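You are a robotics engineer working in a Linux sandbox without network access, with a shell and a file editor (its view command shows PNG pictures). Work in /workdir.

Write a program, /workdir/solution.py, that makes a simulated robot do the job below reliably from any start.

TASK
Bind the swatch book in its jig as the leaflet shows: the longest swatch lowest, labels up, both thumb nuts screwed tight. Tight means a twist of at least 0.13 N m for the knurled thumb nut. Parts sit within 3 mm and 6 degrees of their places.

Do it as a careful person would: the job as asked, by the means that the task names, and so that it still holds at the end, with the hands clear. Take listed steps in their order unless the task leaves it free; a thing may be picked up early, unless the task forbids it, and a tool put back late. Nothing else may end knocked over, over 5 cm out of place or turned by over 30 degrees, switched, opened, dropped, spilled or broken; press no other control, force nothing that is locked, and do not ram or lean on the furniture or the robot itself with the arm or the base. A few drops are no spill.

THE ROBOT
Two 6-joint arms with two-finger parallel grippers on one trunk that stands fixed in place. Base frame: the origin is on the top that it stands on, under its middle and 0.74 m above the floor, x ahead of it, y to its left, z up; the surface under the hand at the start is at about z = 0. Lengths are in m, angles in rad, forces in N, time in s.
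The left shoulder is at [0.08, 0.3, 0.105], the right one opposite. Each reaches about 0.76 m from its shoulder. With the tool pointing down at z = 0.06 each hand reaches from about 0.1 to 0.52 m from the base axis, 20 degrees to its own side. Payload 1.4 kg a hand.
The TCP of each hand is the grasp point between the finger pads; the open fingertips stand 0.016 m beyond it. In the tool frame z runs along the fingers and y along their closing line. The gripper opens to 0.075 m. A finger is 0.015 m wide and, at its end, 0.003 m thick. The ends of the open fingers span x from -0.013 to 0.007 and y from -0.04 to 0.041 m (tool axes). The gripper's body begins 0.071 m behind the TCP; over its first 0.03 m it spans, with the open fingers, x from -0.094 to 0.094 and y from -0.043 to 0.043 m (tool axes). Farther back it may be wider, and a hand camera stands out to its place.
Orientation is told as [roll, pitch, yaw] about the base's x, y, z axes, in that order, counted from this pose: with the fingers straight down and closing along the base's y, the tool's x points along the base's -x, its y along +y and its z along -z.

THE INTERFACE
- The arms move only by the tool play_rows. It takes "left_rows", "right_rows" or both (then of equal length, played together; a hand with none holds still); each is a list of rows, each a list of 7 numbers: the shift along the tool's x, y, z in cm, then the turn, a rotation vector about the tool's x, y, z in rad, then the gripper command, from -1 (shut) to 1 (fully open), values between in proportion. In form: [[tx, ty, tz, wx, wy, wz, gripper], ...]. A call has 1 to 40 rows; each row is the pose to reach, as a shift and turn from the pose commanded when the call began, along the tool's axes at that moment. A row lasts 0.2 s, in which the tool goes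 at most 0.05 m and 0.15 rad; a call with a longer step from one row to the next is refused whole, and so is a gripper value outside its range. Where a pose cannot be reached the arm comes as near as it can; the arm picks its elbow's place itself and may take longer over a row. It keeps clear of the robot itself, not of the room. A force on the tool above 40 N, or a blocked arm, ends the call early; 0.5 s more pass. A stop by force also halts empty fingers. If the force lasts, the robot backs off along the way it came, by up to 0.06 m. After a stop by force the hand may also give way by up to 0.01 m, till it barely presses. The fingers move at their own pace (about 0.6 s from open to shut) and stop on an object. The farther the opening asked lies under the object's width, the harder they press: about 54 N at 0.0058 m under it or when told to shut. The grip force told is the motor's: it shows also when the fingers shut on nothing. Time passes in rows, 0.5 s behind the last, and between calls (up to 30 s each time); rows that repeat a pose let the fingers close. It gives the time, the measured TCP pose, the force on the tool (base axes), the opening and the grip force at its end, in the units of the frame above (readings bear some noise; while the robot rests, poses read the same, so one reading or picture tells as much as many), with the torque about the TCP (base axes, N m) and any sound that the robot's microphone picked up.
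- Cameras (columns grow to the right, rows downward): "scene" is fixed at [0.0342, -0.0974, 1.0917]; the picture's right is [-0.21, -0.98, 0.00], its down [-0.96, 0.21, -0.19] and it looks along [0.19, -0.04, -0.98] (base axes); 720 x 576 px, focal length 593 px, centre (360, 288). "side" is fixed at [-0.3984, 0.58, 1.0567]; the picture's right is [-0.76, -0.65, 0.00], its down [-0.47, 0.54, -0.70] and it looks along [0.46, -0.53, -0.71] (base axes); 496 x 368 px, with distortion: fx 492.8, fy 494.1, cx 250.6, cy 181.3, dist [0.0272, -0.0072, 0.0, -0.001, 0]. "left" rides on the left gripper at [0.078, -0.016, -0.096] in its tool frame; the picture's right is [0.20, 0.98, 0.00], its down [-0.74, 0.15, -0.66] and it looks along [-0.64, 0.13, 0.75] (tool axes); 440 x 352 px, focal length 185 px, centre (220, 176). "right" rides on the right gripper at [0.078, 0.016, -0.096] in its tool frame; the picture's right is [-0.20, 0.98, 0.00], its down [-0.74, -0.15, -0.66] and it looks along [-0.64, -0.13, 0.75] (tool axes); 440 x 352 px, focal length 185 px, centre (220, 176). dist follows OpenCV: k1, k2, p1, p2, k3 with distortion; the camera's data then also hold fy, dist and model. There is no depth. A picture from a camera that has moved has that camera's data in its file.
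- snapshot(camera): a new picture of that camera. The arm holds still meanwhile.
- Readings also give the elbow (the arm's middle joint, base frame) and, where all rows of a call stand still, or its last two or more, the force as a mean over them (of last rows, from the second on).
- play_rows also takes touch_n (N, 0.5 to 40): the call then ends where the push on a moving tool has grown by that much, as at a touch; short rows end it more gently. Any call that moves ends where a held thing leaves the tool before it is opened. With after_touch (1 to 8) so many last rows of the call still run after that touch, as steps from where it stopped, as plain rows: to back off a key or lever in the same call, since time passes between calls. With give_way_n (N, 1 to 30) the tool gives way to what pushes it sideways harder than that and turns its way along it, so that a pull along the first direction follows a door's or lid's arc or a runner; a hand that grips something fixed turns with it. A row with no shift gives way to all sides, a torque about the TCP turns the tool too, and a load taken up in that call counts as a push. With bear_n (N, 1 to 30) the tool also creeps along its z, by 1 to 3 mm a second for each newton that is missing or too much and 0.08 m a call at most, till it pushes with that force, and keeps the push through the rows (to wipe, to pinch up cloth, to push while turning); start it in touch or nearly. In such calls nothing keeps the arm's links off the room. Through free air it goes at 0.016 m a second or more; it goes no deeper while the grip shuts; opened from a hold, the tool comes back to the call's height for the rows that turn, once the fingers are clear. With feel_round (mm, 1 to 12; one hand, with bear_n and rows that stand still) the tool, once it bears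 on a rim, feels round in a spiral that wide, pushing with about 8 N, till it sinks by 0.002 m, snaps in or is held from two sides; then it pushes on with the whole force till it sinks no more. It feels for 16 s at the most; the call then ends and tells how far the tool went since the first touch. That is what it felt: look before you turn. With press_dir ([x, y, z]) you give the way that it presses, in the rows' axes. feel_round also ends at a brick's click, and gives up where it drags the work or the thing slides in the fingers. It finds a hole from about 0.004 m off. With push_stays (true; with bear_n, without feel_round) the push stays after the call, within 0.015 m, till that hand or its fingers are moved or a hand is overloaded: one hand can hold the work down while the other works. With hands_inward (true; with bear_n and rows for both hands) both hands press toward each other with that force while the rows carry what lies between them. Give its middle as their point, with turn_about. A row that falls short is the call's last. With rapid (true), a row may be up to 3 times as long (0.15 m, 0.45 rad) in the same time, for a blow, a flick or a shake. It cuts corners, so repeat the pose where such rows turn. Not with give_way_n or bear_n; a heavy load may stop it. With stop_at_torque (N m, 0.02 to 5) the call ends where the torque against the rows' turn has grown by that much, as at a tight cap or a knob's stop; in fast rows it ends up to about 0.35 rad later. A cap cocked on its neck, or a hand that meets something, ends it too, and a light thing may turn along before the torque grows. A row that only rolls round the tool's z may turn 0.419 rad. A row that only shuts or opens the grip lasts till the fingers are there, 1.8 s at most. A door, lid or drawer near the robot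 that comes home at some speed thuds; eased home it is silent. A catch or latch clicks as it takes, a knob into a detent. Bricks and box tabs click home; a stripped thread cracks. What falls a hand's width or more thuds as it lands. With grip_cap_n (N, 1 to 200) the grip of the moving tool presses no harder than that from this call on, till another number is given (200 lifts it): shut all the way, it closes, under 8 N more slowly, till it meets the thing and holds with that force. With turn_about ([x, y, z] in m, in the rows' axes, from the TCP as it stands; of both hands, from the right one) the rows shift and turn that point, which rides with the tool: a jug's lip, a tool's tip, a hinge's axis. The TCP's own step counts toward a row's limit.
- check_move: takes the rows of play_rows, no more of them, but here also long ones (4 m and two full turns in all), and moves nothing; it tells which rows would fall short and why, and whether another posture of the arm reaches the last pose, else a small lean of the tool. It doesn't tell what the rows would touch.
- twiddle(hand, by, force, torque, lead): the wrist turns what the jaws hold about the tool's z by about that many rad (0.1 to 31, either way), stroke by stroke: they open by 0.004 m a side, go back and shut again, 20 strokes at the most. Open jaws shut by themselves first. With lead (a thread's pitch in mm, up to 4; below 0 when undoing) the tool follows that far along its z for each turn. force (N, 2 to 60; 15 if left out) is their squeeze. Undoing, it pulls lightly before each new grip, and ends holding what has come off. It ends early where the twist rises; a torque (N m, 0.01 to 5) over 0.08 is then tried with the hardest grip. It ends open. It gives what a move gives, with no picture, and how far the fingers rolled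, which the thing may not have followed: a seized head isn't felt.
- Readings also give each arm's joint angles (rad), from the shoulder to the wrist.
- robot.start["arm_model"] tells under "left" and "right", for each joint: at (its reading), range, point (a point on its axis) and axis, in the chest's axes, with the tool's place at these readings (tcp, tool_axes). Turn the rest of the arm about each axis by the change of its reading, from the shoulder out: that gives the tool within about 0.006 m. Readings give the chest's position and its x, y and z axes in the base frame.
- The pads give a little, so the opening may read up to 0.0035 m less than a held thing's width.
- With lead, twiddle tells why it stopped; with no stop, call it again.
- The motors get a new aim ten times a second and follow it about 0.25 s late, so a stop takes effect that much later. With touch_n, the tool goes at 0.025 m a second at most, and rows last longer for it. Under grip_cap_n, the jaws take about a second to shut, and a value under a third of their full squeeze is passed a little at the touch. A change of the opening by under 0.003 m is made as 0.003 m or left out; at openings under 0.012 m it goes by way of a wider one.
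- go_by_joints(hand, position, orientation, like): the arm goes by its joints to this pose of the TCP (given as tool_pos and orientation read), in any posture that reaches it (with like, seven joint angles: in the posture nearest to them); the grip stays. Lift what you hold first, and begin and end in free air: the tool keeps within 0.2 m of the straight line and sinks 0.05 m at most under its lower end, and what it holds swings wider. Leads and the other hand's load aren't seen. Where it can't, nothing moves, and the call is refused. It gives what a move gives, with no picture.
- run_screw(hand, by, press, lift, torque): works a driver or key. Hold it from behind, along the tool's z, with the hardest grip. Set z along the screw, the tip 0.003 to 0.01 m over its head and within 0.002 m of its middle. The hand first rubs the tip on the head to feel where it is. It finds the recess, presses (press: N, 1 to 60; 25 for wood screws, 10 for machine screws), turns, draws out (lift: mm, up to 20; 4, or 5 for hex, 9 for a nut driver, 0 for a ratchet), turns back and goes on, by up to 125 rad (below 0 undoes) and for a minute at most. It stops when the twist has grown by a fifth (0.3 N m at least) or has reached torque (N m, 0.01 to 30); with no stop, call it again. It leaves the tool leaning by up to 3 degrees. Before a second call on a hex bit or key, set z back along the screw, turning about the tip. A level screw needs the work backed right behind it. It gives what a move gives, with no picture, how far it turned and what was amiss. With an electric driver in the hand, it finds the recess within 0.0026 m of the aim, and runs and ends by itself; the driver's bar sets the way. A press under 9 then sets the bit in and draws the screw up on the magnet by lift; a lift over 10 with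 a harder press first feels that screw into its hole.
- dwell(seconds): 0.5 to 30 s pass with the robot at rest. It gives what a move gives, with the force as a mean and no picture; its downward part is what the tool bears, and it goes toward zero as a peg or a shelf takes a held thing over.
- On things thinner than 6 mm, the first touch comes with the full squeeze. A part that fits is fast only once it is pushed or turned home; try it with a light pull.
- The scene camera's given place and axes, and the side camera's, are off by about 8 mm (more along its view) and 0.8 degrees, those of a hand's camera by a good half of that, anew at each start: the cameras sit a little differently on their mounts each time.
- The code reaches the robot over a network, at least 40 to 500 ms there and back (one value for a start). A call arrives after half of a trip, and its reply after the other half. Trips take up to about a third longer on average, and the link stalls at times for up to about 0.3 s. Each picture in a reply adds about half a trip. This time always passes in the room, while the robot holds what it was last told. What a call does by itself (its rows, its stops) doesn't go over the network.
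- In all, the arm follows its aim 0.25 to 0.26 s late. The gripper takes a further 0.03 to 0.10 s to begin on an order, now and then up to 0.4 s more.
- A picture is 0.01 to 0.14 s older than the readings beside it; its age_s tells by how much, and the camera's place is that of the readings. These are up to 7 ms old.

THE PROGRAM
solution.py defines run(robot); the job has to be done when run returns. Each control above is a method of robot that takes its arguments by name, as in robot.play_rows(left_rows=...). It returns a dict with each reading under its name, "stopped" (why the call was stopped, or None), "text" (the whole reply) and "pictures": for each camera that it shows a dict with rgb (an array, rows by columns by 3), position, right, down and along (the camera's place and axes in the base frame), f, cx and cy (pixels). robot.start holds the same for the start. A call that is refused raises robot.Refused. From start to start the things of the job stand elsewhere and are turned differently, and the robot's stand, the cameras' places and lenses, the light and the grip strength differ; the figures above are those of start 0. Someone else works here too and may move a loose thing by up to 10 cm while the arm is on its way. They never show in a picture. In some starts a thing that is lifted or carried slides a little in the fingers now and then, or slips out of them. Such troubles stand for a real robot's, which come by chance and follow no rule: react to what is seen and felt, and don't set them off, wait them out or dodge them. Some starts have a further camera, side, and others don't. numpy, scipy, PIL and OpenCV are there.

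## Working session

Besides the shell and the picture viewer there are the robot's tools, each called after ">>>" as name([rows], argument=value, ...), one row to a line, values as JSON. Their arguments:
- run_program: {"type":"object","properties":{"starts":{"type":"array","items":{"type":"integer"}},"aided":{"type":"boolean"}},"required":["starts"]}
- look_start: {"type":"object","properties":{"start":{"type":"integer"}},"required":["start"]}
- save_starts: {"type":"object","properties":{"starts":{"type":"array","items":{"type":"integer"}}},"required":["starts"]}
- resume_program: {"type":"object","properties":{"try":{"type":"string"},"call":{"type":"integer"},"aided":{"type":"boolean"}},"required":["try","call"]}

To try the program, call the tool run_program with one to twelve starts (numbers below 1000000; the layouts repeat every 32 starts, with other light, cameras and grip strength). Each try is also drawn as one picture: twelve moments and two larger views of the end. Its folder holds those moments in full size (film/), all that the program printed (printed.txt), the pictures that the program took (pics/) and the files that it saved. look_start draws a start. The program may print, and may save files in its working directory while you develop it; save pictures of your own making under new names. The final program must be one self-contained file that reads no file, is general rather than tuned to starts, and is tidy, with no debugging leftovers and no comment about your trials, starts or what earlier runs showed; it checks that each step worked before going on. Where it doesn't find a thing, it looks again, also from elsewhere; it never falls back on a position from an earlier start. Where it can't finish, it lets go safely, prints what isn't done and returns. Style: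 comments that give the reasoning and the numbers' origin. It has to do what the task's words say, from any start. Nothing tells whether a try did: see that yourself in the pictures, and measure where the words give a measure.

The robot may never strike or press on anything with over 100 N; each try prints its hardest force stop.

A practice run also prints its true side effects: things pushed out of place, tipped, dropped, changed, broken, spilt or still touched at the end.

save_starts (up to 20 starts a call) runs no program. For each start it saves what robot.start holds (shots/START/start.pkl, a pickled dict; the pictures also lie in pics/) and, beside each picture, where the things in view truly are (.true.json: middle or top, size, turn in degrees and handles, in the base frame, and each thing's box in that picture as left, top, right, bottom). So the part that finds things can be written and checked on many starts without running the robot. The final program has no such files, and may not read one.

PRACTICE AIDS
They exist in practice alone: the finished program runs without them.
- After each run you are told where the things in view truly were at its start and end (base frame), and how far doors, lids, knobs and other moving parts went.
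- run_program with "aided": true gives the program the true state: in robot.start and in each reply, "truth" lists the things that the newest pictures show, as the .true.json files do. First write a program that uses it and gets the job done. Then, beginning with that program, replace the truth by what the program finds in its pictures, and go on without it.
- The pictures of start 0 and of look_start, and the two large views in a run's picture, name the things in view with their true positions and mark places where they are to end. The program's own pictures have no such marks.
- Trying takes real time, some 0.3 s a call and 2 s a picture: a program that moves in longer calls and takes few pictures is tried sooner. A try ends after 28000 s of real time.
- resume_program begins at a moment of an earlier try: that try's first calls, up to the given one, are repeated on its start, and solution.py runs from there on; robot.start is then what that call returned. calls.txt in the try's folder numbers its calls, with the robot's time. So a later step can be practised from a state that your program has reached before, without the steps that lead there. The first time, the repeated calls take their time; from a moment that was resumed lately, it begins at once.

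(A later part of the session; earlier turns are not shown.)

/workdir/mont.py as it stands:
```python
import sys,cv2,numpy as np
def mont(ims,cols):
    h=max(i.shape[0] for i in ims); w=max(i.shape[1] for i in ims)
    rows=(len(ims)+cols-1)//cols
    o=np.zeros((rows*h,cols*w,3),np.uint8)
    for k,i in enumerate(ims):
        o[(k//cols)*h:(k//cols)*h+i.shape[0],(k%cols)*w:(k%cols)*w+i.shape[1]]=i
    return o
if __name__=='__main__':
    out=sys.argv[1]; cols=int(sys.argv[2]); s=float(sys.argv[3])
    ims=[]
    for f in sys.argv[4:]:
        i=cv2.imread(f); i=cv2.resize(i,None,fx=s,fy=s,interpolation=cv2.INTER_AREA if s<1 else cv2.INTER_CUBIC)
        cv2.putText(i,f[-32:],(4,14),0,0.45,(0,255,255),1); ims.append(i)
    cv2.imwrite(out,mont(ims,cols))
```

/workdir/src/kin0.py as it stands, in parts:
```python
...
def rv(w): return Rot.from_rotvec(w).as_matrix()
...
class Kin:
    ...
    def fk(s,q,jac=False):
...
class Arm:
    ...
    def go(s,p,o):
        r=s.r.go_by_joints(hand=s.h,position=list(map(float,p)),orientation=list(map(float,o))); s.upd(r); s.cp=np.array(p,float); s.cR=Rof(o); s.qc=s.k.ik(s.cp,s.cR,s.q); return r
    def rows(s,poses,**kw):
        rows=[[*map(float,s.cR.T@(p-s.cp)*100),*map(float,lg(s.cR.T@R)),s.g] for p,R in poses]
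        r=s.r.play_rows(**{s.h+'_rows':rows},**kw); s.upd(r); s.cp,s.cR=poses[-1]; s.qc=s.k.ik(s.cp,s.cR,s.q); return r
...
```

```bash
cd /workdir; d=$(ls -d runs/* | tail -1); sed -e 's/  */ /g' -e 's/ c \[[^]]*\]//' $d/printed.txt; tail -1 $d/calls.txt
```

```text
l go e [ 6.7 35.5 -17.8 23.5 -16.8 -44.8]
l hold e [ 7.1 30.2 -15.3 18.6 -16.2 -9.3]
l w e [ 7. 29.6 -14.5 16.4 -18.2 -11.3]
l w e [ 6.3 30.3 -13.9 15.3 -20.4 -14.1]
l w e [ 6.5 28.6 -13. 13.5 -19.7 -14.8]
l w e [ 6.5 28.9 -13.2 11.6 -19.7 -10.8]
l w e [ 6.1 27.3 -12.4 9.4 -21.2 -11.3]
l w e [ 5.6 26.7 -11.5 7.5 -15.2 -11.7]
l w e [ 5.1 26.6 -11.3 5.4 -17.2 -14.2]
l w e [ 5. 26.1 -10.5 3.2 -19.2 -16.3]
l w e [ 5.1 24.6 -6.8 -0.1 -16.1 -11.2]
l w e [ 5.3 26.2 -8.8 0.3 -17. -12. ]
l w e [ 4.4 25.6 -8. -2. -15.4 -13.9]
l w e [ 4.2 25.4 -7.9 -2.7 -15.8 -15. ]
l w e [ 2.2 24.9 -7.6 -4.5 -17.8 -17. ]
l w e [ 2.7 23.8 -6.4 -6.7 -16.3 -16.5]
l w e [ 2.2 23.8 -6.5 -8.6 -18.3 -18. ]
l w e [ 2.8 24.5 -7.4 -9.9 -16. -17.3]
l w e [ 2.7 24. -6.5 -11. -16.4 -15.3]
l w e [ 2.3 24. -6.9 -12.6 -18.5 -16.8]
l w e [ 2.2 25.3 -8.6 -12.3 -19.4 -17.9]
l w e [ 2. 25.1 -8.6 -14. -21.4 -20.1]
l w e [ 1.5 22.5 -4. -19.7 -15.2 -19.4]
l w e [ 0.9 22.4 -4.2 -21.4 -17.2 -22. ]
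l w e [ 1.1 23. -6.5 -15.9 -18.5 -14.8]
l w e [ 1.2 21.5 -4.8 -19.8 -19.4 -16.6]
l w e [ 0.8 21.7 -5.5 -15.6 -16.8 -17. ]
l w e [ 0.6 22. -6. -17.4 -18.8 -19.2]
l w e [ 0.4 21.8 -5.6 -19.5 -20.8 -21.4]
l app n1 s1 e [-10.3 -14.5 -6.7 -22.2 -16.2 -16.1]
l app n1 s1 e [ -8.3 -18.2 -8.9 -19.3 -19.5 -18.7]
l app n1 s1 e [-13. -15.1 4.5 -31.7 -15.4 -21.2]
l app n1 s-1 e [ 2.2 9.4 22.6 16.2 18.7 9. ]
l app n1 s-1 e [ 4. 13.3 25.7 18.6 18.2 10.7]
l app n1 s-1 e [ 8.6 15. 20.2 20.5 21. 14.2]
l app n3 s1 e [ -9.1 -12.3 -7.5 -21.2 -15.9 -15.6]
l app n3 s1 e [-15.2 -13.5 -11.9 -20.9 -20.6 -19.2]
l app n3 s1 e [ -9.8 -15.9 -4.1 -27.4 -17.5 -17.5]
l app n3 s-1 e [ 2.4 20.9 23.4 14.8 20.6 12. ]
l app n3 s-1 e [ 4.8 23.7 27.2 8. 20. 13. ]
l app n3 s-1 e [ 4.8 16.5 34.7 13.1 20.5 7.1]
l app n6 s1 e [-11.5 -19.2 -8.3 -19. -18.3 -13.4]
l app n6 s1 e [-10.8 -24.9 -11.1 -21.5 -18.2 -16.7]
l app n6 s1 e [-10. -19.3 -11.3 -22.7 -16.3 -14.1]
l app n6 s-1 e [ 7.7 22.5 20.6 18.7 18.8 10.3]
l app n6 s-1 e [ 6.5 27.4 29.4 12.2 20.6 13.7]
l app n6 s-1 e [ 6. 27.4 23.3 16.6 19.5 12.2]
l dith n10 e [ 3.4 16.2 17.6 1.5 8.5 4.9]
l dith n10 e [-1.4 19.1 6.4 1.5 7.3 -3.9]
l dith n10 e [-2.5 13.8 11.1 -0.5 8.5 -2.9]
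l dith n20 e [-1.5 14.2 6.4 0.1 6.8 -3.6]
l dith n20 e [-2.8 10.6 8.9 -2.2 0.5 -5.3]
l dith n20 e [-2.9 9.7 9.4 0.3 5.3 -2.2]
l dith n36 e [-1. 7.8 11.9 -1.3 7.1 -5.3]
l dith n36 e [-2. 5.7 2.1 -1.4 4.3 -5.4]
l dith n36 e [-1. 8.3 9. 0.3 5. -1.2]
r go e [ -8.4 28.5 -22.4 50.7 -21.4 -29.6]
r hold e [ -7.6 26.4 -18.8 24.8 -20.7 -17.6]
r app n1 s1 e [-15. -14.3 -9.4 -18.9 -21.6 -24.2]
r app n1 s1 e [-14.8 -17. -8. -22.2 -23.4 -23. ]
r app n1 s1 e [-10.9 -14.5 -10.9 -21.2 -15.8 -20.5]
r app n1 s-1 e [ 9.9 23.7 13.8 19.1 17. 17.5]
r app n1 s-1 e [11. 18.7 16.8 19.9 19.9 18.2]
r app n1 s-1 e [11.8 23.2 14.4 22.6 16.9 19.5]
r app n3 s1 e [ -8.4 -10.8 -14.3 -18.3 -16.9 -17.1]
r app n3 s1 e [ -9.8 -9.8 -14.2 -21.5 -17.5 -16.6]
r app n3 s1 e [ -7.6 -18.3 -10.3 -24.9 -17.7 -12.1]
r app n3 s-1 e [10.6 22. 15.3 19.6 18.2 16.3]
r app n3 s-1 e [ 8.6 17.8 22.2 23.1 18.7 15.8]
r app n3 s-1 e [ 7.7 20.1 20.6 23.9 19.9 17.3]
r app n6 s1 e [ -9.2 -9.5 -12.6 -15.6 -19.2 -16.6]
r app n6 s1 e [ -9.1 -12.9 -18.9 -19.9 -21.3 -20. ]
r app n6 s1 e [-10.9 -21.8 -9.4 -20.4 -22. -15. ]
r app n6 s-1 e [ 8.4 20.3 21. 18.5 19.6 15.8]
r app n6 s-1 e [ 7.6 17.4 23.7 17.8 18.8 13.8]
r app n6 s-1 e [11.9 22.6 16.3 23.5 23.8 19.1]
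r dith n10 e [ 2.7 16.1 10.2 14.1 13. 6. ]
r dith n10 e [ 5.6 13.1 6.3 6.4 9. 3.8]
r dith n10 e [ 3. 13.2 4.7 9.5 10.6 1.3]
r dith n20 e [ 2.3 9.3 -0. 12. 6.7 0.1]
r dith n20 e [ 3.2 8.9 0.8 5.8 10.1 0.8]
r dith n20 e [-1.3 5.8 6.2 8.7 4.2 4.4]
r dith n36 e [ 1.8 8.1 0.3 -2.9 7.1 2.7]
r dith n36 e [-0.4 9.2 0.4 0.1 7.9 -0.8]
r dith n36 e [ 1.5 1.8 6.7 2.8 6.4 -2.2]
85 232.7 s play_rows
```

```bash
cd /workdir; cat src/kin0.py - > solution.py <<'E'
def run(robot):
    log=[]
    L=Arm(robot,'left');Rr=Arm(robot,'right')
    def snap(a,tag,cams=None):
        a.rows([(a.cp,a.cR)]*2)
        for c in cams or [a.h]:
            r=robot.snapshot(camera=c); log.append(dict(tag=tag,h=a.h,cam=c,pic=r['pictures'][c],read=a.last,qc=a.qc,q=a.q,truth=r['truth']))
    def goto(a,p,o):
        try: a.go(p,o); return True
        except robot.Refused as e: print('refused',p,o,e); return False
    goto(L,[0.1,0.65,0.16],[0,0,1.2]); goto(Rr,[0.1,-0.65,0.16],[0,0,-1.2]); snap(L,'scene',['scene','side'])
    for p,o in [([0.3,0.25,0.10],[0,0,0]),([0.3,0.25,0.10],[0,0,-1]),([0.3,0.25,0.10],[0,0,1]),([0.3,0.25,0.10],[0,0,0]),([0.3,0.25,0.10],[0,-0.4,0]),([0.3,0.25,0.10],[0.3,0,0]),([0.3,0.25,0.10],[-0.3,0,0]),
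                ([0.25,0.18,0.15],[0,0,0]),([0.25,0.18,0.06],[0,0,0]),([0.22,0.08,0.08],[0,0,-0.3]),([0.28,0.0,0.10],[0,-0.2,0]),([0.35,0.05,0.10],[0,-0.2,-0.5]),([0.2,-0.1,0.10],[0,-0.1,-1.2]),
                ([0.40,0.15,0.10],[0,0,-1.57]),([0.405,0.17,0.075],[0,0,-1.57]),([0.405,0.25,0.075],[0,0,1.57]),([0.44,0.25,0.08],[0,0,0]),([0.46,0.25,0.04],[0,0,0]),([0.46,0.25,0.09],[0,0,0]),([0.33,0.24,0.09],[0,-0.3,0]),([0.33,0.24,0.05],[0,-0.5,0])]:
        if goto(L,p,o): snap(L,'v')
    L.g=-1; L.rows([(L.cp,L.cR)]*5); snap(L,'shut',['left','side']); L.g=0; L.rows([(L.cp,L.cR)]*5); snap(L,'half')
    goto(L,[0.3,0.3,0.15],[0,0,0]);goto(L,[0.1,0.65,0.16],[0,0,1.2])
    for p,o in [([0.25,-0.42,0.10],[0,0,0]),([0.22,-0.41,0.05],[0,0,-0.15]),([0.25,-0.25,0.10],[0,0,0]),([0.25,-0.25,0.10],[0,0,1]),([0.25,-0.25,0.10],[0,0,-1]),([0.25,-0.25,0.10],[0,0,0]),([0.38,-0.29,0.06],[0,0,0]),([0.40,-0.30,0.04],[0,0,0]),([0.42,-0.44,0.05],[0,0,0]),([0.40,-0.36,0.1],[0,0,-1]),
                ([0.33,-0.08,0.15],[0,-0.2,0]),([0.26,-0.08,0.13],[0,0,0]),([0.22,-0.08,0.05],[0,0,0]),([0.20,-0.08,0.04],[0,0,0]),([0.41,-0.08,0.04],[0,0,0]),([0.36,-0.08,0.08],[0,0,0]),([0.30,-0.06,0.10],[0,0,1.57]),([0.36,-0.03,0.05],[0,0,1.57]),([0.2,-0.03,0.05],[0,0,1.57]),([0.24,0.08,0.10],[0,-0.2,0]),([0.3,-0.08,0.1],[0,-0.4,0])]:
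        if goto(Rr,p,o): snap(Rr,'v')
    Rr.g=-1; Rr.rows([(Rr.cp,Rr.cR)]*5); snap(Rr,'shut',['right','side','scene']); Rr.g=0; Rr.rows([(Rr.cp,Rr.cR)]*5); snap(Rr,'half')
    pickle.dump(log,open('log.pkl','wb'))
E
```

```text
(no output)
```

>>> run_program(starts=[0], aided=true)

```text
start 0: the program crashed; ended at 1 s after 2 calls; force stops 0; side effects: none; picture: runs/007_start0/film.png
truly, at the start (base frame, m): back board middle [0.405, 0.19, 0.025], turned -1.0 degrees; black swatch card middle [0.18, -0.411, 0.014], turned -99.0 degrees; blue swatch card middle [0.22, 0.095, 0.014], turned -110.0 degrees; green swatch card middle [0.278, 0.255, 0.014], turned -110.0 degrees; red swatch card middle [0.206, -0.243, 0.014], turned -99.0 degrees; orange swatch card middle [0.249, 0.175, 0.014], turned -110.0 degrees; yellow swatch card middle [0.167, -0.495, 0.014], turned -99.0 degrees; pink swatch card middle [0.191, 0.015, 0.014], turned -110.0 degrees; white swatch card middle [0.391, -0.45, 0.002], turned 123.0 degrees; header card middle [0.364, -0.257, 0.014], turned -87.0 degrees; binding strip middle [0.368, -0.337, 0.014], turned -87.0 degrees; knurled thumb nut middle [0.433, -0.322, 0.007], turned -139.0 degrees; ribbed rest middle [0.365, -0.292, 0.006], turned -87.0 degrees; folded grey t-shirt middle [0.613, 0.36, 0.031], turned -3.0 degrees; folded grey t-shirt middle [0.603, 0.362, 0.01], turned -2.0 degrees; binding leaflet middle [0.573, -0.108, 0.133], turned -92.0 degrees
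truly, at the end (base frame, m): back board middle [0.405, 0.19, 0.025], turned -1.0 degrees; black swatch card middle [0.18, -0.411, 0.014], turned -99.0 degrees; blue swatch card middle [0.22, 0.095, 0.014], turned -110.0 degrees; green swatch card middle [0.278, 0.255, 0.014], turned -110.0 degrees; red swatch card middle [0.206, -0.243, 0.014], turned -99.0 degrees; orange swatch card middle [0.249, 0.175, 0.014], turned -110.0 degrees; yellow swatch card middle [0.167, -0.495, 0.014], turned -99.0 degrees; pink swatch card middle [0.191, 0.015, 0.014], turned -110.0 degrees; white swatch card middle [0.391, -0.45, 0.002], turned 123.0 degrees; header card middle [0.364, -0.257, 0.014], turned -87.0 degrees; binding strip middle [0.368, -0.337, 0.014], turned -87.0 degrees; knurled thumb nut middle [0.433, -0.322, 0.007], turned -139.0 degrees; ribbed rest middle [0.365, -0.292, 0.006], turned -87.0 degrees; folded grey t-shirt middle [0.613, 0.36, 0.031], turned -3.0 degrees; folded grey t-shirt middle [0.603, 0.362, 0.01], turned -2.0 degrees; binding leaflet middle [0.573, -0.108, 0.133], turned -92.0 degrees
refused [0.1, 0.65, 0.16] [0, 0, 1.2] it found no way there; nothing moved
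refused [0.1, -0.65, 0.16] [0, 0, -1.2] it found no way there; nothing moved
Traceback (most recent call last):
  File "solution.py", line 51, in run
    goto(L,[0.1,0.65,0.16],[0,0,1.2]); goto(Rr,[0.1,-0.65,0.16],[0,0,-1.2]); snap(L,'scene',['scene','side'])
                                                                             ~~~~^^^^^^^^^^^^^^^^^^^^^^^^^^^^
  File "solution.py", line 45, in snap
    a.rows([(a.cp,a.cR)]*2)
             ^^^^
AttributeError: 'Arm' object has no attribute 'cp'. Did you mean: 'p'?
```

```bash
cd /workdir; d=$(ls -d runs/* | tail -1); ls $d $d/film; cat $d/printed.txt; python3 mont.py v/a.png 5 0.85 $(ls $d/pics/*_left.png | tail -n +2) ;python3 mont.py v/b.png 5 0.85 $(ls $d/pics/*_right.png | tail -n +2)
```

```text
runs/007_start0:
film
film.png
pics
printed.txt
solution.py

runs/007_start0/film:
00_0s.png
01_0s.png
02_0s.png
03_0s.png
04_0s.png
05_0s.png
06_1s.png
07_1s.png
08_1s.png
09_1s.png
10_1s.png
11_1s.png
refused [0.1, 0.65, 0.16] [0, 0, 1.2] it found no way there; nothing moved
refused [0.1, -0.65, 0.16] [0, 0, -1.2] it found no way there; nothing moved
Traceback (most recent call last):
  File "solution.py", line 51, in run
    goto(L,[0.1,0.65,0.16],[0,0,1.2]); goto(Rr,[0.1,-0.65,0.16],[0,0,-1.2]); snap(L,'scene',['scene','side'])
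                                                                             ~~~~^^^^^^^^^^^^^^^^^^^^^^^^^^^^
  File "solution.py", line 45, in snap
    a.rows([(a.cp,a.cR)]*2)
             ^^^^
AttributeError: 'Arm' object has no attribute 'cp'. Did you mean: 'p'?Traceback (most recent call last):
  File "/workdir/mont.py", line 15, in <module>
    cv2.imwrite(out,mont(ims,cols))
                    ~~~~^^^^^^^^^^
  File "/workdir/mont.py", line 3, in mont
    h=max(i.shape[0] for i in ims); w=max(i.shape[1] for i in ims)
ValueError: max() iterable argument is empty
Traceback (most recent call last):
  File "/workdir/mont.py", line 15, in <module>
    cv2.imwrite(out,mont(ims,cols))
                    ~~~~^^^^^^^^^^
  File "/workdir/mont.py", line 3, in mont
    h=max(i.shape[0] for i in ims); w=max(i.shape[1] for i in ims)
ValueError: max() iterable argument is empty
```

```bash
cd /workdir; cat > /tmp/t.py <<'E'
exec(open('src/kin0.py').read())
np.set_printoptions(precision=4,suppress=True,linewidth=200)
for s in (0,5,14,27):
  d=pickle.load(open(f'shots/{s}/start.pkl','rb'))
  for h in ('left','right'):
    k=Kin(d,h)
    # zero configuration
    q=np.array([0,0,np.pi/2,0,np.pi/2,0.]); R=np.eye(3); t=np.zeros(3); out=[]
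    for i in range(6):
        out.append((R@k.ax[i],R@k.pt[i]+t)); Ri=rv(k.ax[i]*(q[i]-k.at[i])); t=t+R@(k.pt[i]-Ri@k.pt[i]); R=R@Ri
    print(s,h,' '.join(str(o[1]) for o in out),k.fk(q)[0]); 
    if s==0: print([o[0] for o in out],k.fk(q)[1])
E
python3 /tmp/t.py
```

```text
0 left [0.06   0.3002 0.0641] [0.08   0.3001 0.105 ] [0.08   0.3002 0.3691] [0.325  0.3002 0.429 ] [0.3991 0.3002 0.4685] [0.4343 0.3002 0.429 ] [0.5653 0.3002 0.3849]
[array([ 0.,  0., -1.]), array([-0.,  1.,  0.]), array([-0.,  1.,  0.]), array([-0.,  1.,  0.]), array([0.0001, 0.    , 1.    ]), array([-1.    , -0.0001,  0.0001])] [[-0.0001 -0.0001  1.    ]
 [-0.      1.      0.0001]
 [-1.     -0.     -0.0001]]
0 right [ 0.06   -0.2998  0.0641] [ 0.08   -0.2998  0.105 ] [ 0.08   -0.2998  0.369 ] [ 0.3249 -0.2998  0.429 ] [ 0.3989 -0.2998  0.4686] [ 0.4342 -0.2998  0.4291] [ 0.5652 -0.2997  0.3851]
[array([0., 0., 1.]), array([-0.,  1.,  0.]), array([-0.,  1., -0.]), array([-0.,  1.,  0.]), array([ 0.0001,  0.    , -1.    ]), array([1.    , 0.0001, 0.0002])] [[ 0.0002 -0.      1.    ]
 [-0.      1.      0.    ]
 [-1.     -0.      0.0002]]
5 left [0.0599 0.3    0.0642] [0.0799 0.2999 0.1051] [0.0799 0.3    0.3692] [0.3249 0.3    0.4291] [0.3988 0.3    0.4686] [0.4341 0.3    0.429 ] [0.5651 0.3    0.3851]
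5 right [ 0.0599 -0.3     0.0642] [ 0.0799 -0.3     0.1051] [ 0.0799 -0.3     0.3691] [ 0.3248 -0.3     0.4291] [ 0.3988 -0.3     0.4686] [ 0.434  -0.3     0.4292] [ 0.5651 -0.3     0.3851]
14 left [0.06   0.3002 0.0639] [0.08   0.3002 0.1048] [0.08   0.3002 0.3688] [0.325  0.3002 0.4288] [0.3991 0.3002 0.4683] [0.4343 0.3002 0.4288] [0.5654 0.3002 0.3848]
14 right [ 0.06   -0.2998  0.0639] [ 0.08   -0.2998  0.1048] [ 0.08   -0.2998  0.3688] [ 0.325  -0.2998  0.4289] [ 0.399  -0.2998  0.4684] [ 0.4343 -0.2998  0.4288] [ 0.5653 -0.2998  0.3849]
27 left [0.0598 0.3    0.0642] [0.0798 0.3    0.1051] [0.0798 0.3    0.3691] [0.3248 0.3    0.4292] [0.3988 0.3001 0.4686] [0.4341 0.3    0.4291] [0.5651 0.3001 0.3851]
27 right [ 0.0598 -0.3     0.0642] [ 0.0798 -0.3     0.1051] [ 0.0798 -0.3     0.3691] [ 0.3248 -0.3     0.4292] [ 0.3988 -0.3     0.4687] [ 0.4341 -0.3     0.4292] [ 0.565  -0.3     0.3852]
```

```bash
cd /workdir; cat > src/kin1.py <<'E'
import numpy as np, time, pickle, cv2
from math import sin,cos,atan2,hypot,acos,asin,pi
from scipy.spatial.transform import Rotation as Rot
R0=np.diag([-1.,1.,-1.])
def Rof(o): return Rot.from_euler('xyz',o).as_matrix()@R0
def oof(R): return Rot.from_matrix(R@R0).as_euler('xyz')
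def rv(w): return cv2.Rodrigues(np.asarray(w,float))[0]
def lg(R): return Rot.from_matrix(R).as_rotvec()
def Rx(a): c,s=cos(a),sin(a); return np.array([[1,0,0],[0,c,-s],[0,s,c]])
def Ry(a): c,s=cos(a),sin(a); return np.array([[c,0,s],[0,1,0],[-s,0,c]])
def Rz(a): c,s=cos(a),sin(a); return np.array([[c,-s,0],[s,c,0],[0,0,1]])
def TT(R,p):
    T=np.eye(4);T[:3,:3]=R;T[:3,3]=p;return T
def inv(T): return TT(T[:3,:3].T,-T[:3,:3].T@T[:3,3])
M=np.array([[0,0,1.],[0,1,0],[-1,0,0]])
LO=np.array([-2.58,-1.536,-1.536,-1.536,-1.536,-2.059]);HI=np.array([2.58,2.059,1.483,1.536,1.536,2.059])
FORE=hypot(.245,.06);BEND=atan2(.06,.245)
def fk(side,a):
    R=Rz(a[0]); p=np.array([.06,.3*side,.105])+R[:,0]*.02
    R=R@Ry(a[1]); p=p+R[:,2]*.264
    R=R@Ry(a[2]); p=p+R@[.245,0,.06]
    R=R@Ry(a[3]); p=p+R[:,0]*.074
    R=R@Rz(a[4])@Rx(a[5])@M
    return TT(R,p+R@[.044,0,.1663])
def ik(side,T):
    R=T[:3,:3]; w=T[:3,3]-R@[.044,0,.1663]-[.06,.3*side,.105]
    a0=atan2(w[1],w[0]); L=Rz(-a0)@R@M.T
    a4=asin(np.clip(L[1,0],-1,1)); pit=atan2(-L[2,0],L[0,0]); a5=atan2(-L[1,2],L[1,1])
    r=hypot(w[0],w[1])-.02-.074*cos(pit); z=w[2]+.074*sin(pit); d=hypot(r,z)
    if d>.264+FORE-1e-3 or d<0.05: return None
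    up=atan2(z,r)+acos((.264**2+d*d-FORE**2)/(2*.264*d))
    fo=atan2(z-.264*sin(up),r-.264*cos(up))
    a1=pi/2-up; a2=BEND-fo-a1
    return np.array([a0,a1,a2,pit-a1-a2,a4,a5])
E
cat > /tmp/t.py <<'E'
exec(open('src/kin1.py').read())
np.set_printoptions(precision=4,suppress=True,linewidth=200)
d=pickle.load(open(f'shots/0/start.pkl','rb'))
for h,s in (('left',1),('right',-1)):
    T=TT(Rof(d[h+'_orientation']),d[h+'_tool_pos']); a=ik(s,T); print(a,d[h+'_joint angles'],np.abs(fk(s,a)-T).max())
def ok(s,T):
    a=ik(s,T); return a is not None and (a>LO+0.06).all() and (a<HI-0.06).all()
for pit in (0,10,20,30):
  for z in (0.015,0.04,0.08,0.10,0.13,0.16):
    rs=[r for r in np.arange(0.0,0.7,0.005) if ok(1,TT(Rof([0,-np.radians(pit),0]),[.06+r,.3,z]))]
    ys=[y for y in np.arange(0.3,-0.4,-0.005) if ok(1,TT(Rof([0,-np.radians(pit),0]),[.35,y,z]))]
    y2=[y for y in np.arange(0.3,-0.4,-0.005) if ok(1,TT(Rof([0,-np.radians(pit),0]),[.22,y,z]))]
    print(pit,z,'radial',np.round([min(rs),max(rs)],3) if rs else None,'y at x=.35',round(min(ys),3) if ys else None,'at .22',round(min(y2),3) if y2 else None)
E
python3 /tmp/t.py
```

```text
[-0.0115  0.4326 -0.236   1.3738 -0.021  -0.0165] [0.01, 0.433, 0.0, 1.335, 1.374, 1.55, 0.016] 1.1102230246251565e-16
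[ 0.0106  0.4437 -0.2776  1.4073  0.0231  0.0196] [0.01, 0.445, 0.0, 1.29, 1.408, 1.548, 0.021] 5.637851296924623e-17
0 0.015 radial [0.   0.46] y at x=.35 -0.08 at .22 -0.165
0 0.04 radial [0.005 0.45 ] y at x=.35 -0.06 at .22 -0.15
0 0.08 radial [0.035 0.415] y at x=.35 -0.02 at .22 -0.115
0 0.1 radial [0.055 0.395] y at x=.35 0.01 at .22 -0.09
0 0.13 radial [0.095 0.355] y at x=.35 0.08 at .22 -0.045
0 0.16 radial [0.175 0.275] y at x=.35 None at .22 0.055
10 0.015 radial [0.005 0.505] y at x=.35 -0.12 at .22 -0.18
10 0.04 radial [0.015 0.5  ] y at x=.35 -0.105 at .22 -0.17
10 0.08 radial [0.035 0.48 ] y at x=.35 -0.075 at .22 -0.14
10 0.1 radial [0.05  0.465] y at x=.35 -0.055 at .22 -0.12
10 0.13 radial [0.075 0.44 ] y at x=.35 -0.015 at .22 -0.085
10 0.16 radial [0.115 0.4  ] y at x=.35 0.04 at .22 -0.03
20 0.015 radial [0.025 0.55 ] y at x=.35 -0.145 at .22 -0.195
20 0.04 radial [0.025 0.545] y at x=.35 -0.135 at .22 -0.185
20 0.08 radial [0.04  0.525] y at x=.35 -0.115 at .22 -0.16
20 0.1 radial [0.05  0.515] y at x=.35 -0.1 at .22 -0.145
20 0.13 radial [0.065 0.5  ] y at x=.35 -0.07 at .22 -0.115
20 0.16 radial [0.09  0.475] y at x=.35 -0.035 at .22 -0.07
30 0.015 radial [0.065 0.595] y at x=.35 -0.17 at .22 -0.205
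30 0.04 radial [0.05 0.59] y at x=.35 -0.16 at .22 -0.2
30 0.08 radial [0.05 0.57] y at x=.35 -0.145 at .22 -0.175
30 0.1 radial [0.05  0.565] y at x=.35 -0.135 at .22 -0.165
30 0.13 radial [0.06  0.545] y at x=.35 -0.115 at .22 -0.135
30 0.16 radial [0.07 0.53] y at x=.35 -0.085 at .22 -0.1
```

```bash
cd /workdir; python3 - <<'E'
s=open('solution.py').read()
s=s.replace("[0.1,0.65,0.16],[0,0,1.2]","[0.08,0.62,0.16],[0,-0.4,1.5]").replace("[0.1,-0.65,0.16],[0,0,-1.2]","[0.08,-0.62,0.16],[0,-0.4,-1.5]").replace("[0.3,0.3,0.15],[0,0,0]","[0.3,0.3,0.14],[0,-0.2,0]")
open('solution.py','w').write(s)
E
```

```text
(no output)
```

>>> run_program(starts=[0], aided=true)

```text
start 0: the program ran to its end; ended at 193 s after 148 calls; force stops 0; side effects: none; picture: runs/008_start0/film.png
truly, at the start (base frame, m): back board middle [0.405, 0.19, 0.025], turned -1.0 degrees; black swatch card middle [0.18, -0.411, 0.014], turned -99.0 degrees; blue swatch card middle [0.22, 0.095, 0.014], turned -110.0 degrees; green swatch card middle [0.278, 0.255, 0.014], turned -110.0 degrees; red swatch card middle [0.206, -0.243, 0.014], turned -99.0 degrees; orange swatch card middle [0.249, 0.175, 0.014], turned -110.0 degrees; yellow swatch card middle [0.167, -0.495, 0.014], turned -99.0 degrees; pink swatch card middle [0.191, 0.015, 0.014], turned -110.0 degrees; white swatch card middle [0.391, -0.45, 0.002], turned 123.0 degrees; header card middle [0.364, -0.257, 0.014], turned -87.0 degrees; binding strip middle [0.368, -0.337, 0.014], turned -87.0 degrees; knurled thumb nut middle [0.433, -0.322, 0.007], turned -139.0 degrees; ribbed rest middle [0.365, -0.292, 0.006], turned -87.0 degrees; folded grey t-shirt middle [0.613, 0.36, 0.031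], turned -3.0 degrees; folded grey t-shirt middle [0.603, 0.362, 0.01], turned -2.0 degrees; binding leaflet middle [0.573, -0.108, 0.133], turned -92.0 degrees
truly, at the end (base frame, m): back board middle [0.405, 0.19, 0.025], turned -1.0 degrees; black swatch card middle [0.18, -0.411, 0.014], turned -99.0 degrees; blue swatch card middle [0.22, 0.095, 0.014], turned -110.0 degrees; green swatch card middle [0.278, 0.255, 0.014], turned -110.0 degrees; red swatch card middle [0.206, -0.243, 0.014], turned -99.0 degrees; orange swatch card middle [0.249, 0.175, 0.014], turned -110.0 degrees; yellow swatch card middle [0.167, -0.495, 0.014], turned -99.0 degrees; pink swatch card middle [0.191, 0.015, 0.014], turned -110.0 degrees; white swatch card middle [0.391, -0.45, 0.002], turned 123.0 degrees; header card middle [0.364, -0.257, 0.014], turned -87.0 degrees; binding strip middle [0.368, -0.337, 0.014], turned -87.0 degrees; knurled thumb nut middle [0.433, -0.322, 0.007], turned -139.0 degrees; knurled thumb nut middle [0.537, -0.389, 0.007], turned -104.0 degrees; ribbed rest middle [0.365, -0.292, 0.006], turned -87.0 degrees; ribbed rest middle [0.234, 0.133, 0.006], turned -110.0 degrees; binding leaflet middle [0.573, -0.108, 0.133], turned -92.0 degrees
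```

```bash
cd /workdir; d=$(ls -d runs/* | tail -1); ls $d; cat $d/printed.txt; python3 mont.py v/a.png 5 0.85 $(ls $d/pics/*_left.png | tail -n +2) ;python3 mont.py v/b.png 5 0.85 $(ls $d/pics/*_right.png | tail -n +2)
```

```text
calls.txt
film
film.png
log.pkl
pics
printed.txt
solution.py
```

View /workdir/v/a.png

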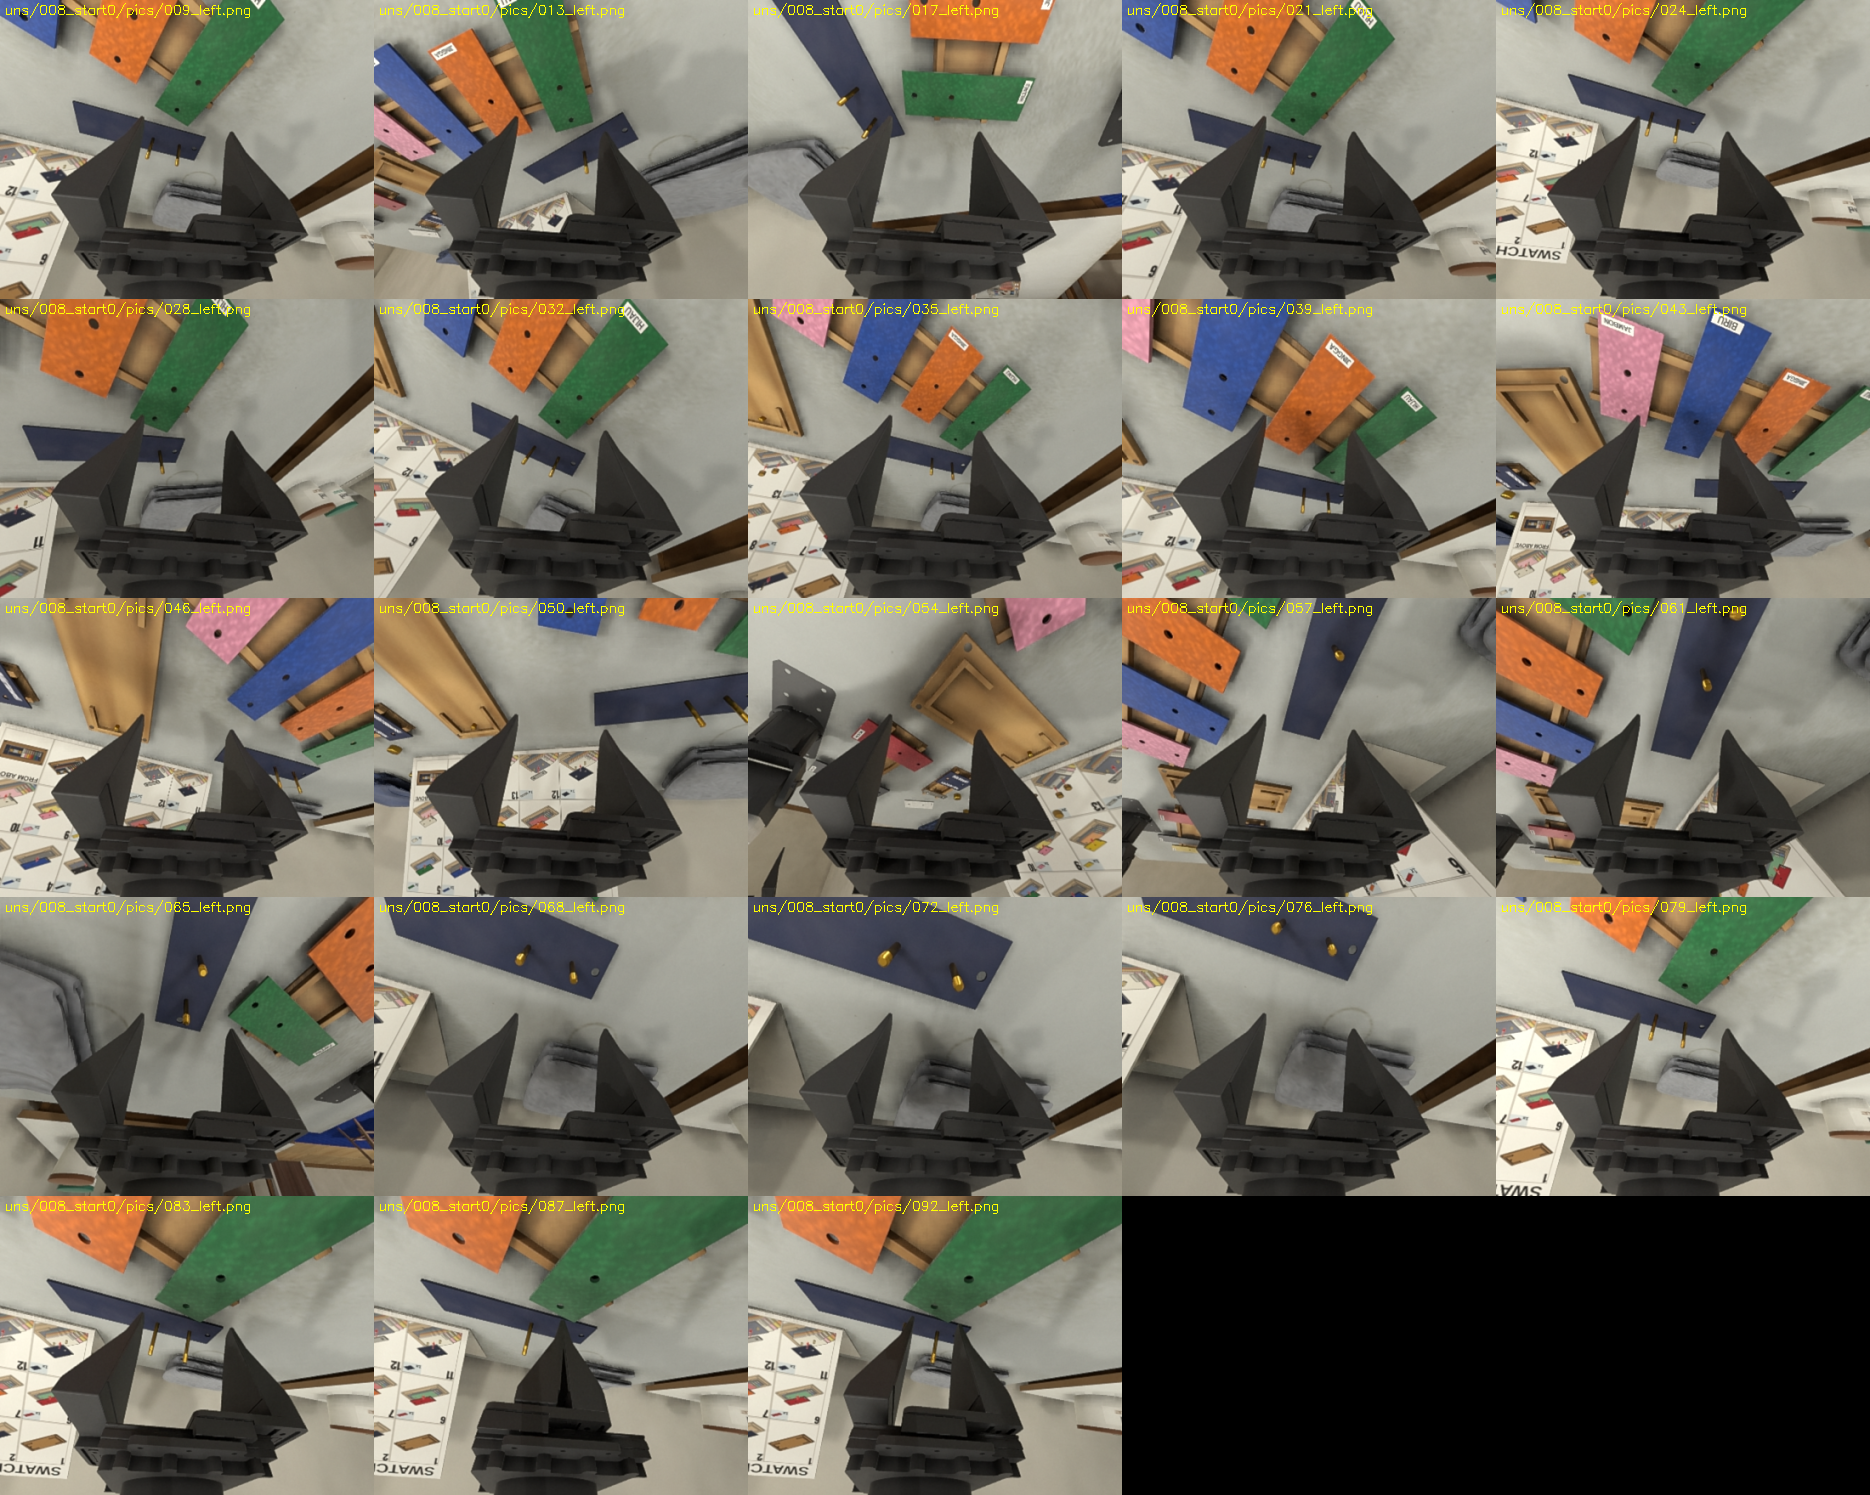

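View /workdir/v/b.png

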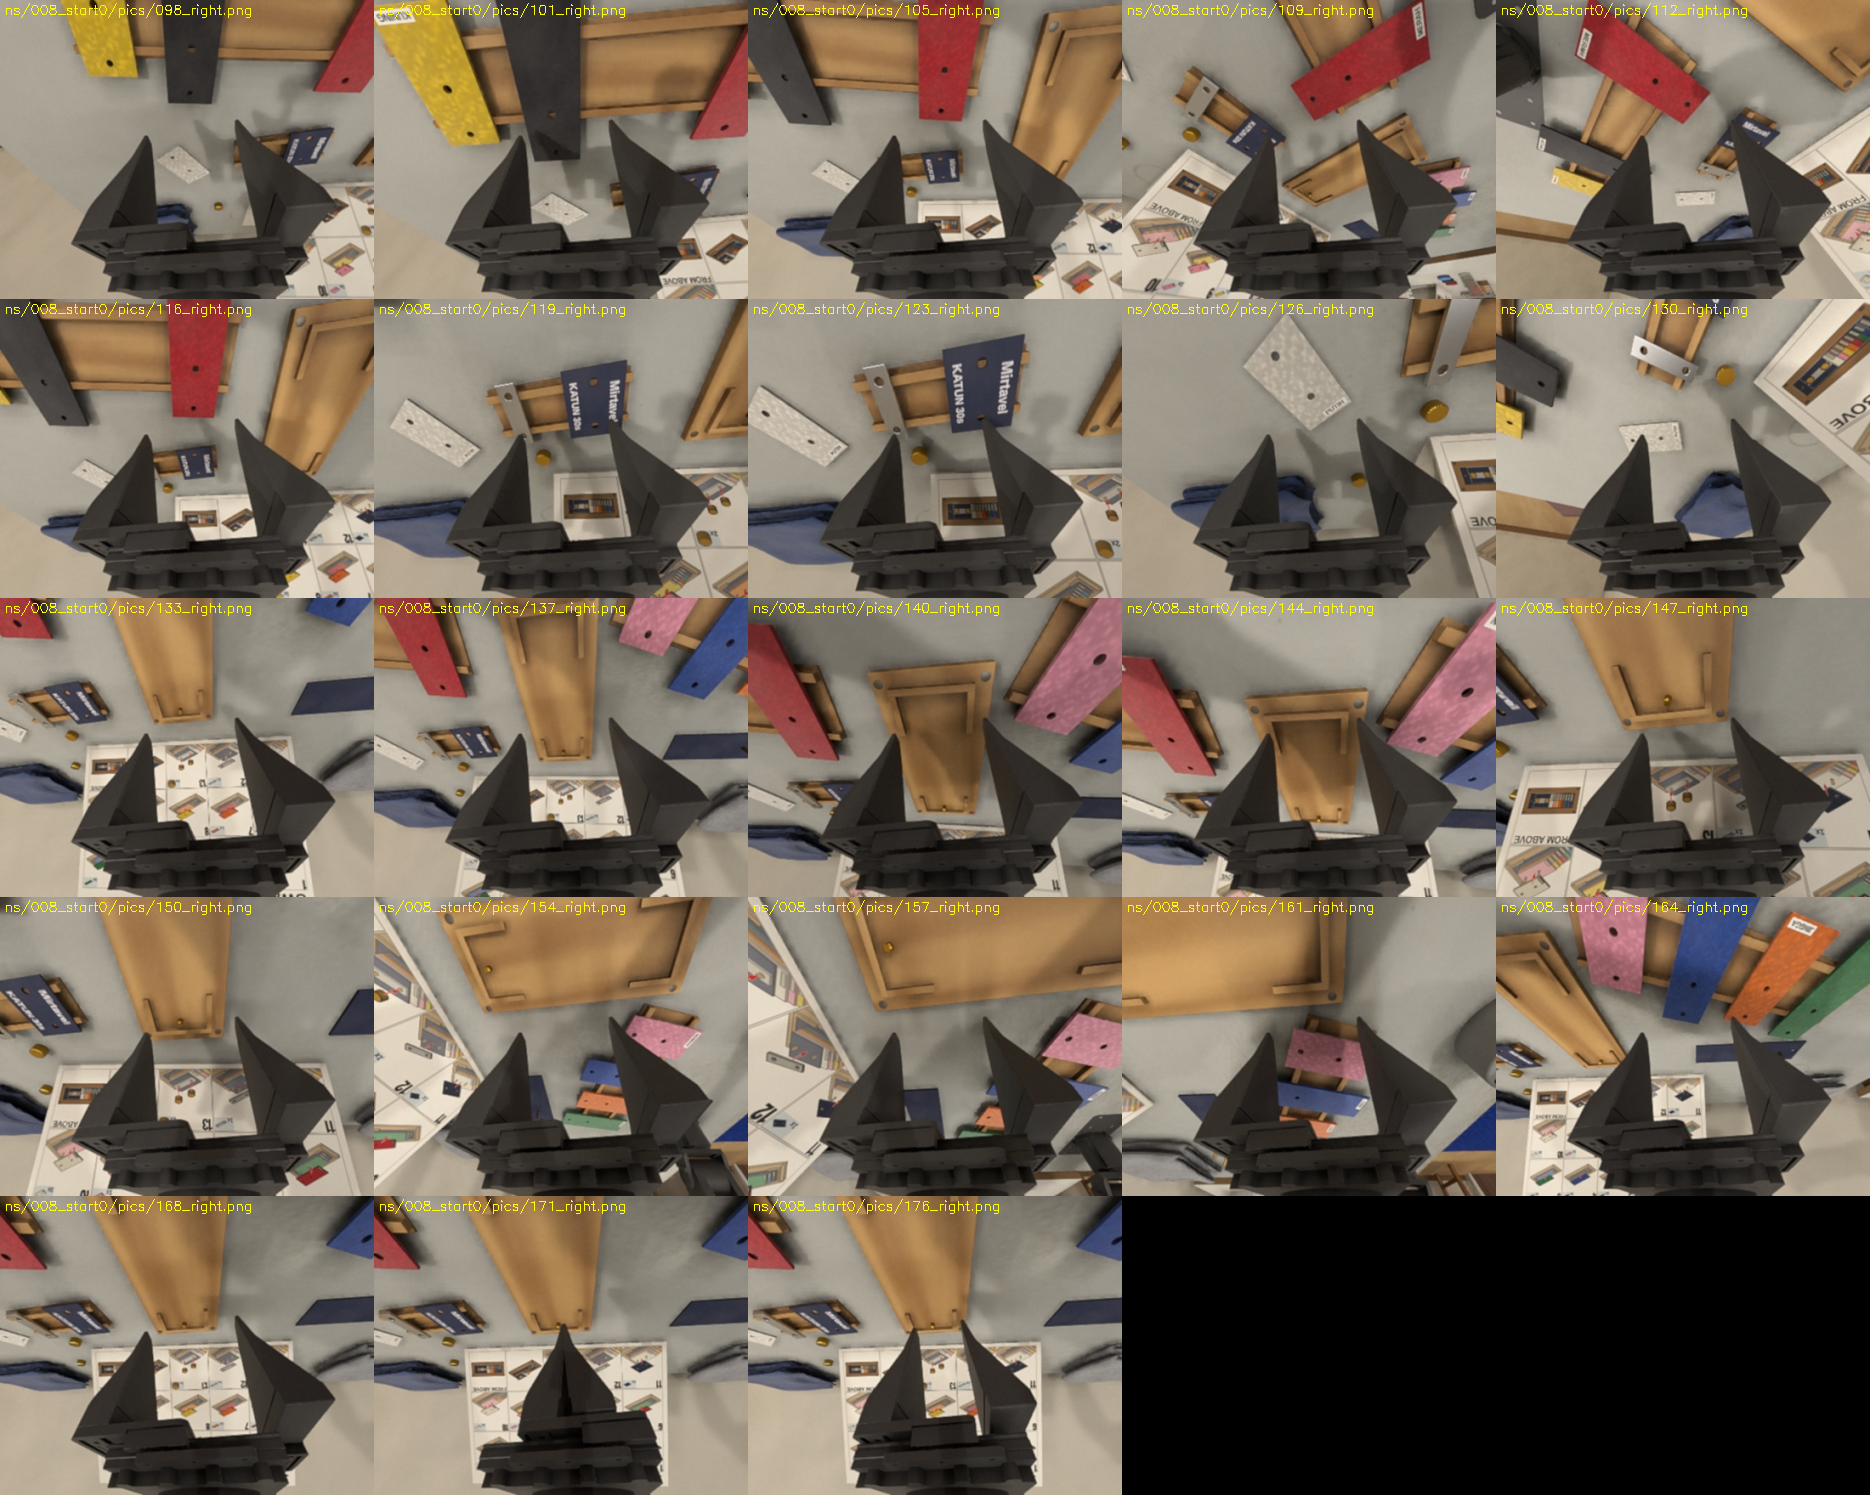

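```bash
cd /workdir; cat > zoom.py <<'E'
import sys,cv2,numpy as np
from mont import mont
# zoom.py out cols size  file:cx:cy:half ...
out=sys.argv[1]; cols=int(sys.argv[2]); size=int(sys.argv[3]); ims=[]
for a in sys.argv[4:]:
    f,cx,cy,h=a.split(':'); cx,cy,h=float(cx),float(cy),float(h); im=cv2.imread(f); s=size/(2*h)
    A=np.array([[s,0,size/2-cx*s],[0,s,size/2-cy*s]]); o=cv2.warpAffine(im,A,(size,size),flags=cv2.INTER_CUBIC)
    cv2.putText(o,f.split('/')[-1],(4,14),0,0.45,(0,255,255),1); ims.append(o)
cv2.imwrite(out,mont(ims,cols))
E
p=runs/008_start0/pics; python3 zoom.py v/a.png 4 420 $p/072_left.png:161:66:22 $p/072_left.png:250:95:30 $p/083_left.png:200:165:40 $p/065_left.png:235:110:45 $p/157_right.png:170:80:60 $p/147_right.png:205:110:75 $p/126_right.png:368:130:25 $p/101_right.png:205:130:70 $p/140_right.png:215:125:80 $p/123_right.png:160:130:60 $p/161_right.png:220:90:60 $p/043_left.png:120:75:35
```

```text
(no output)
```

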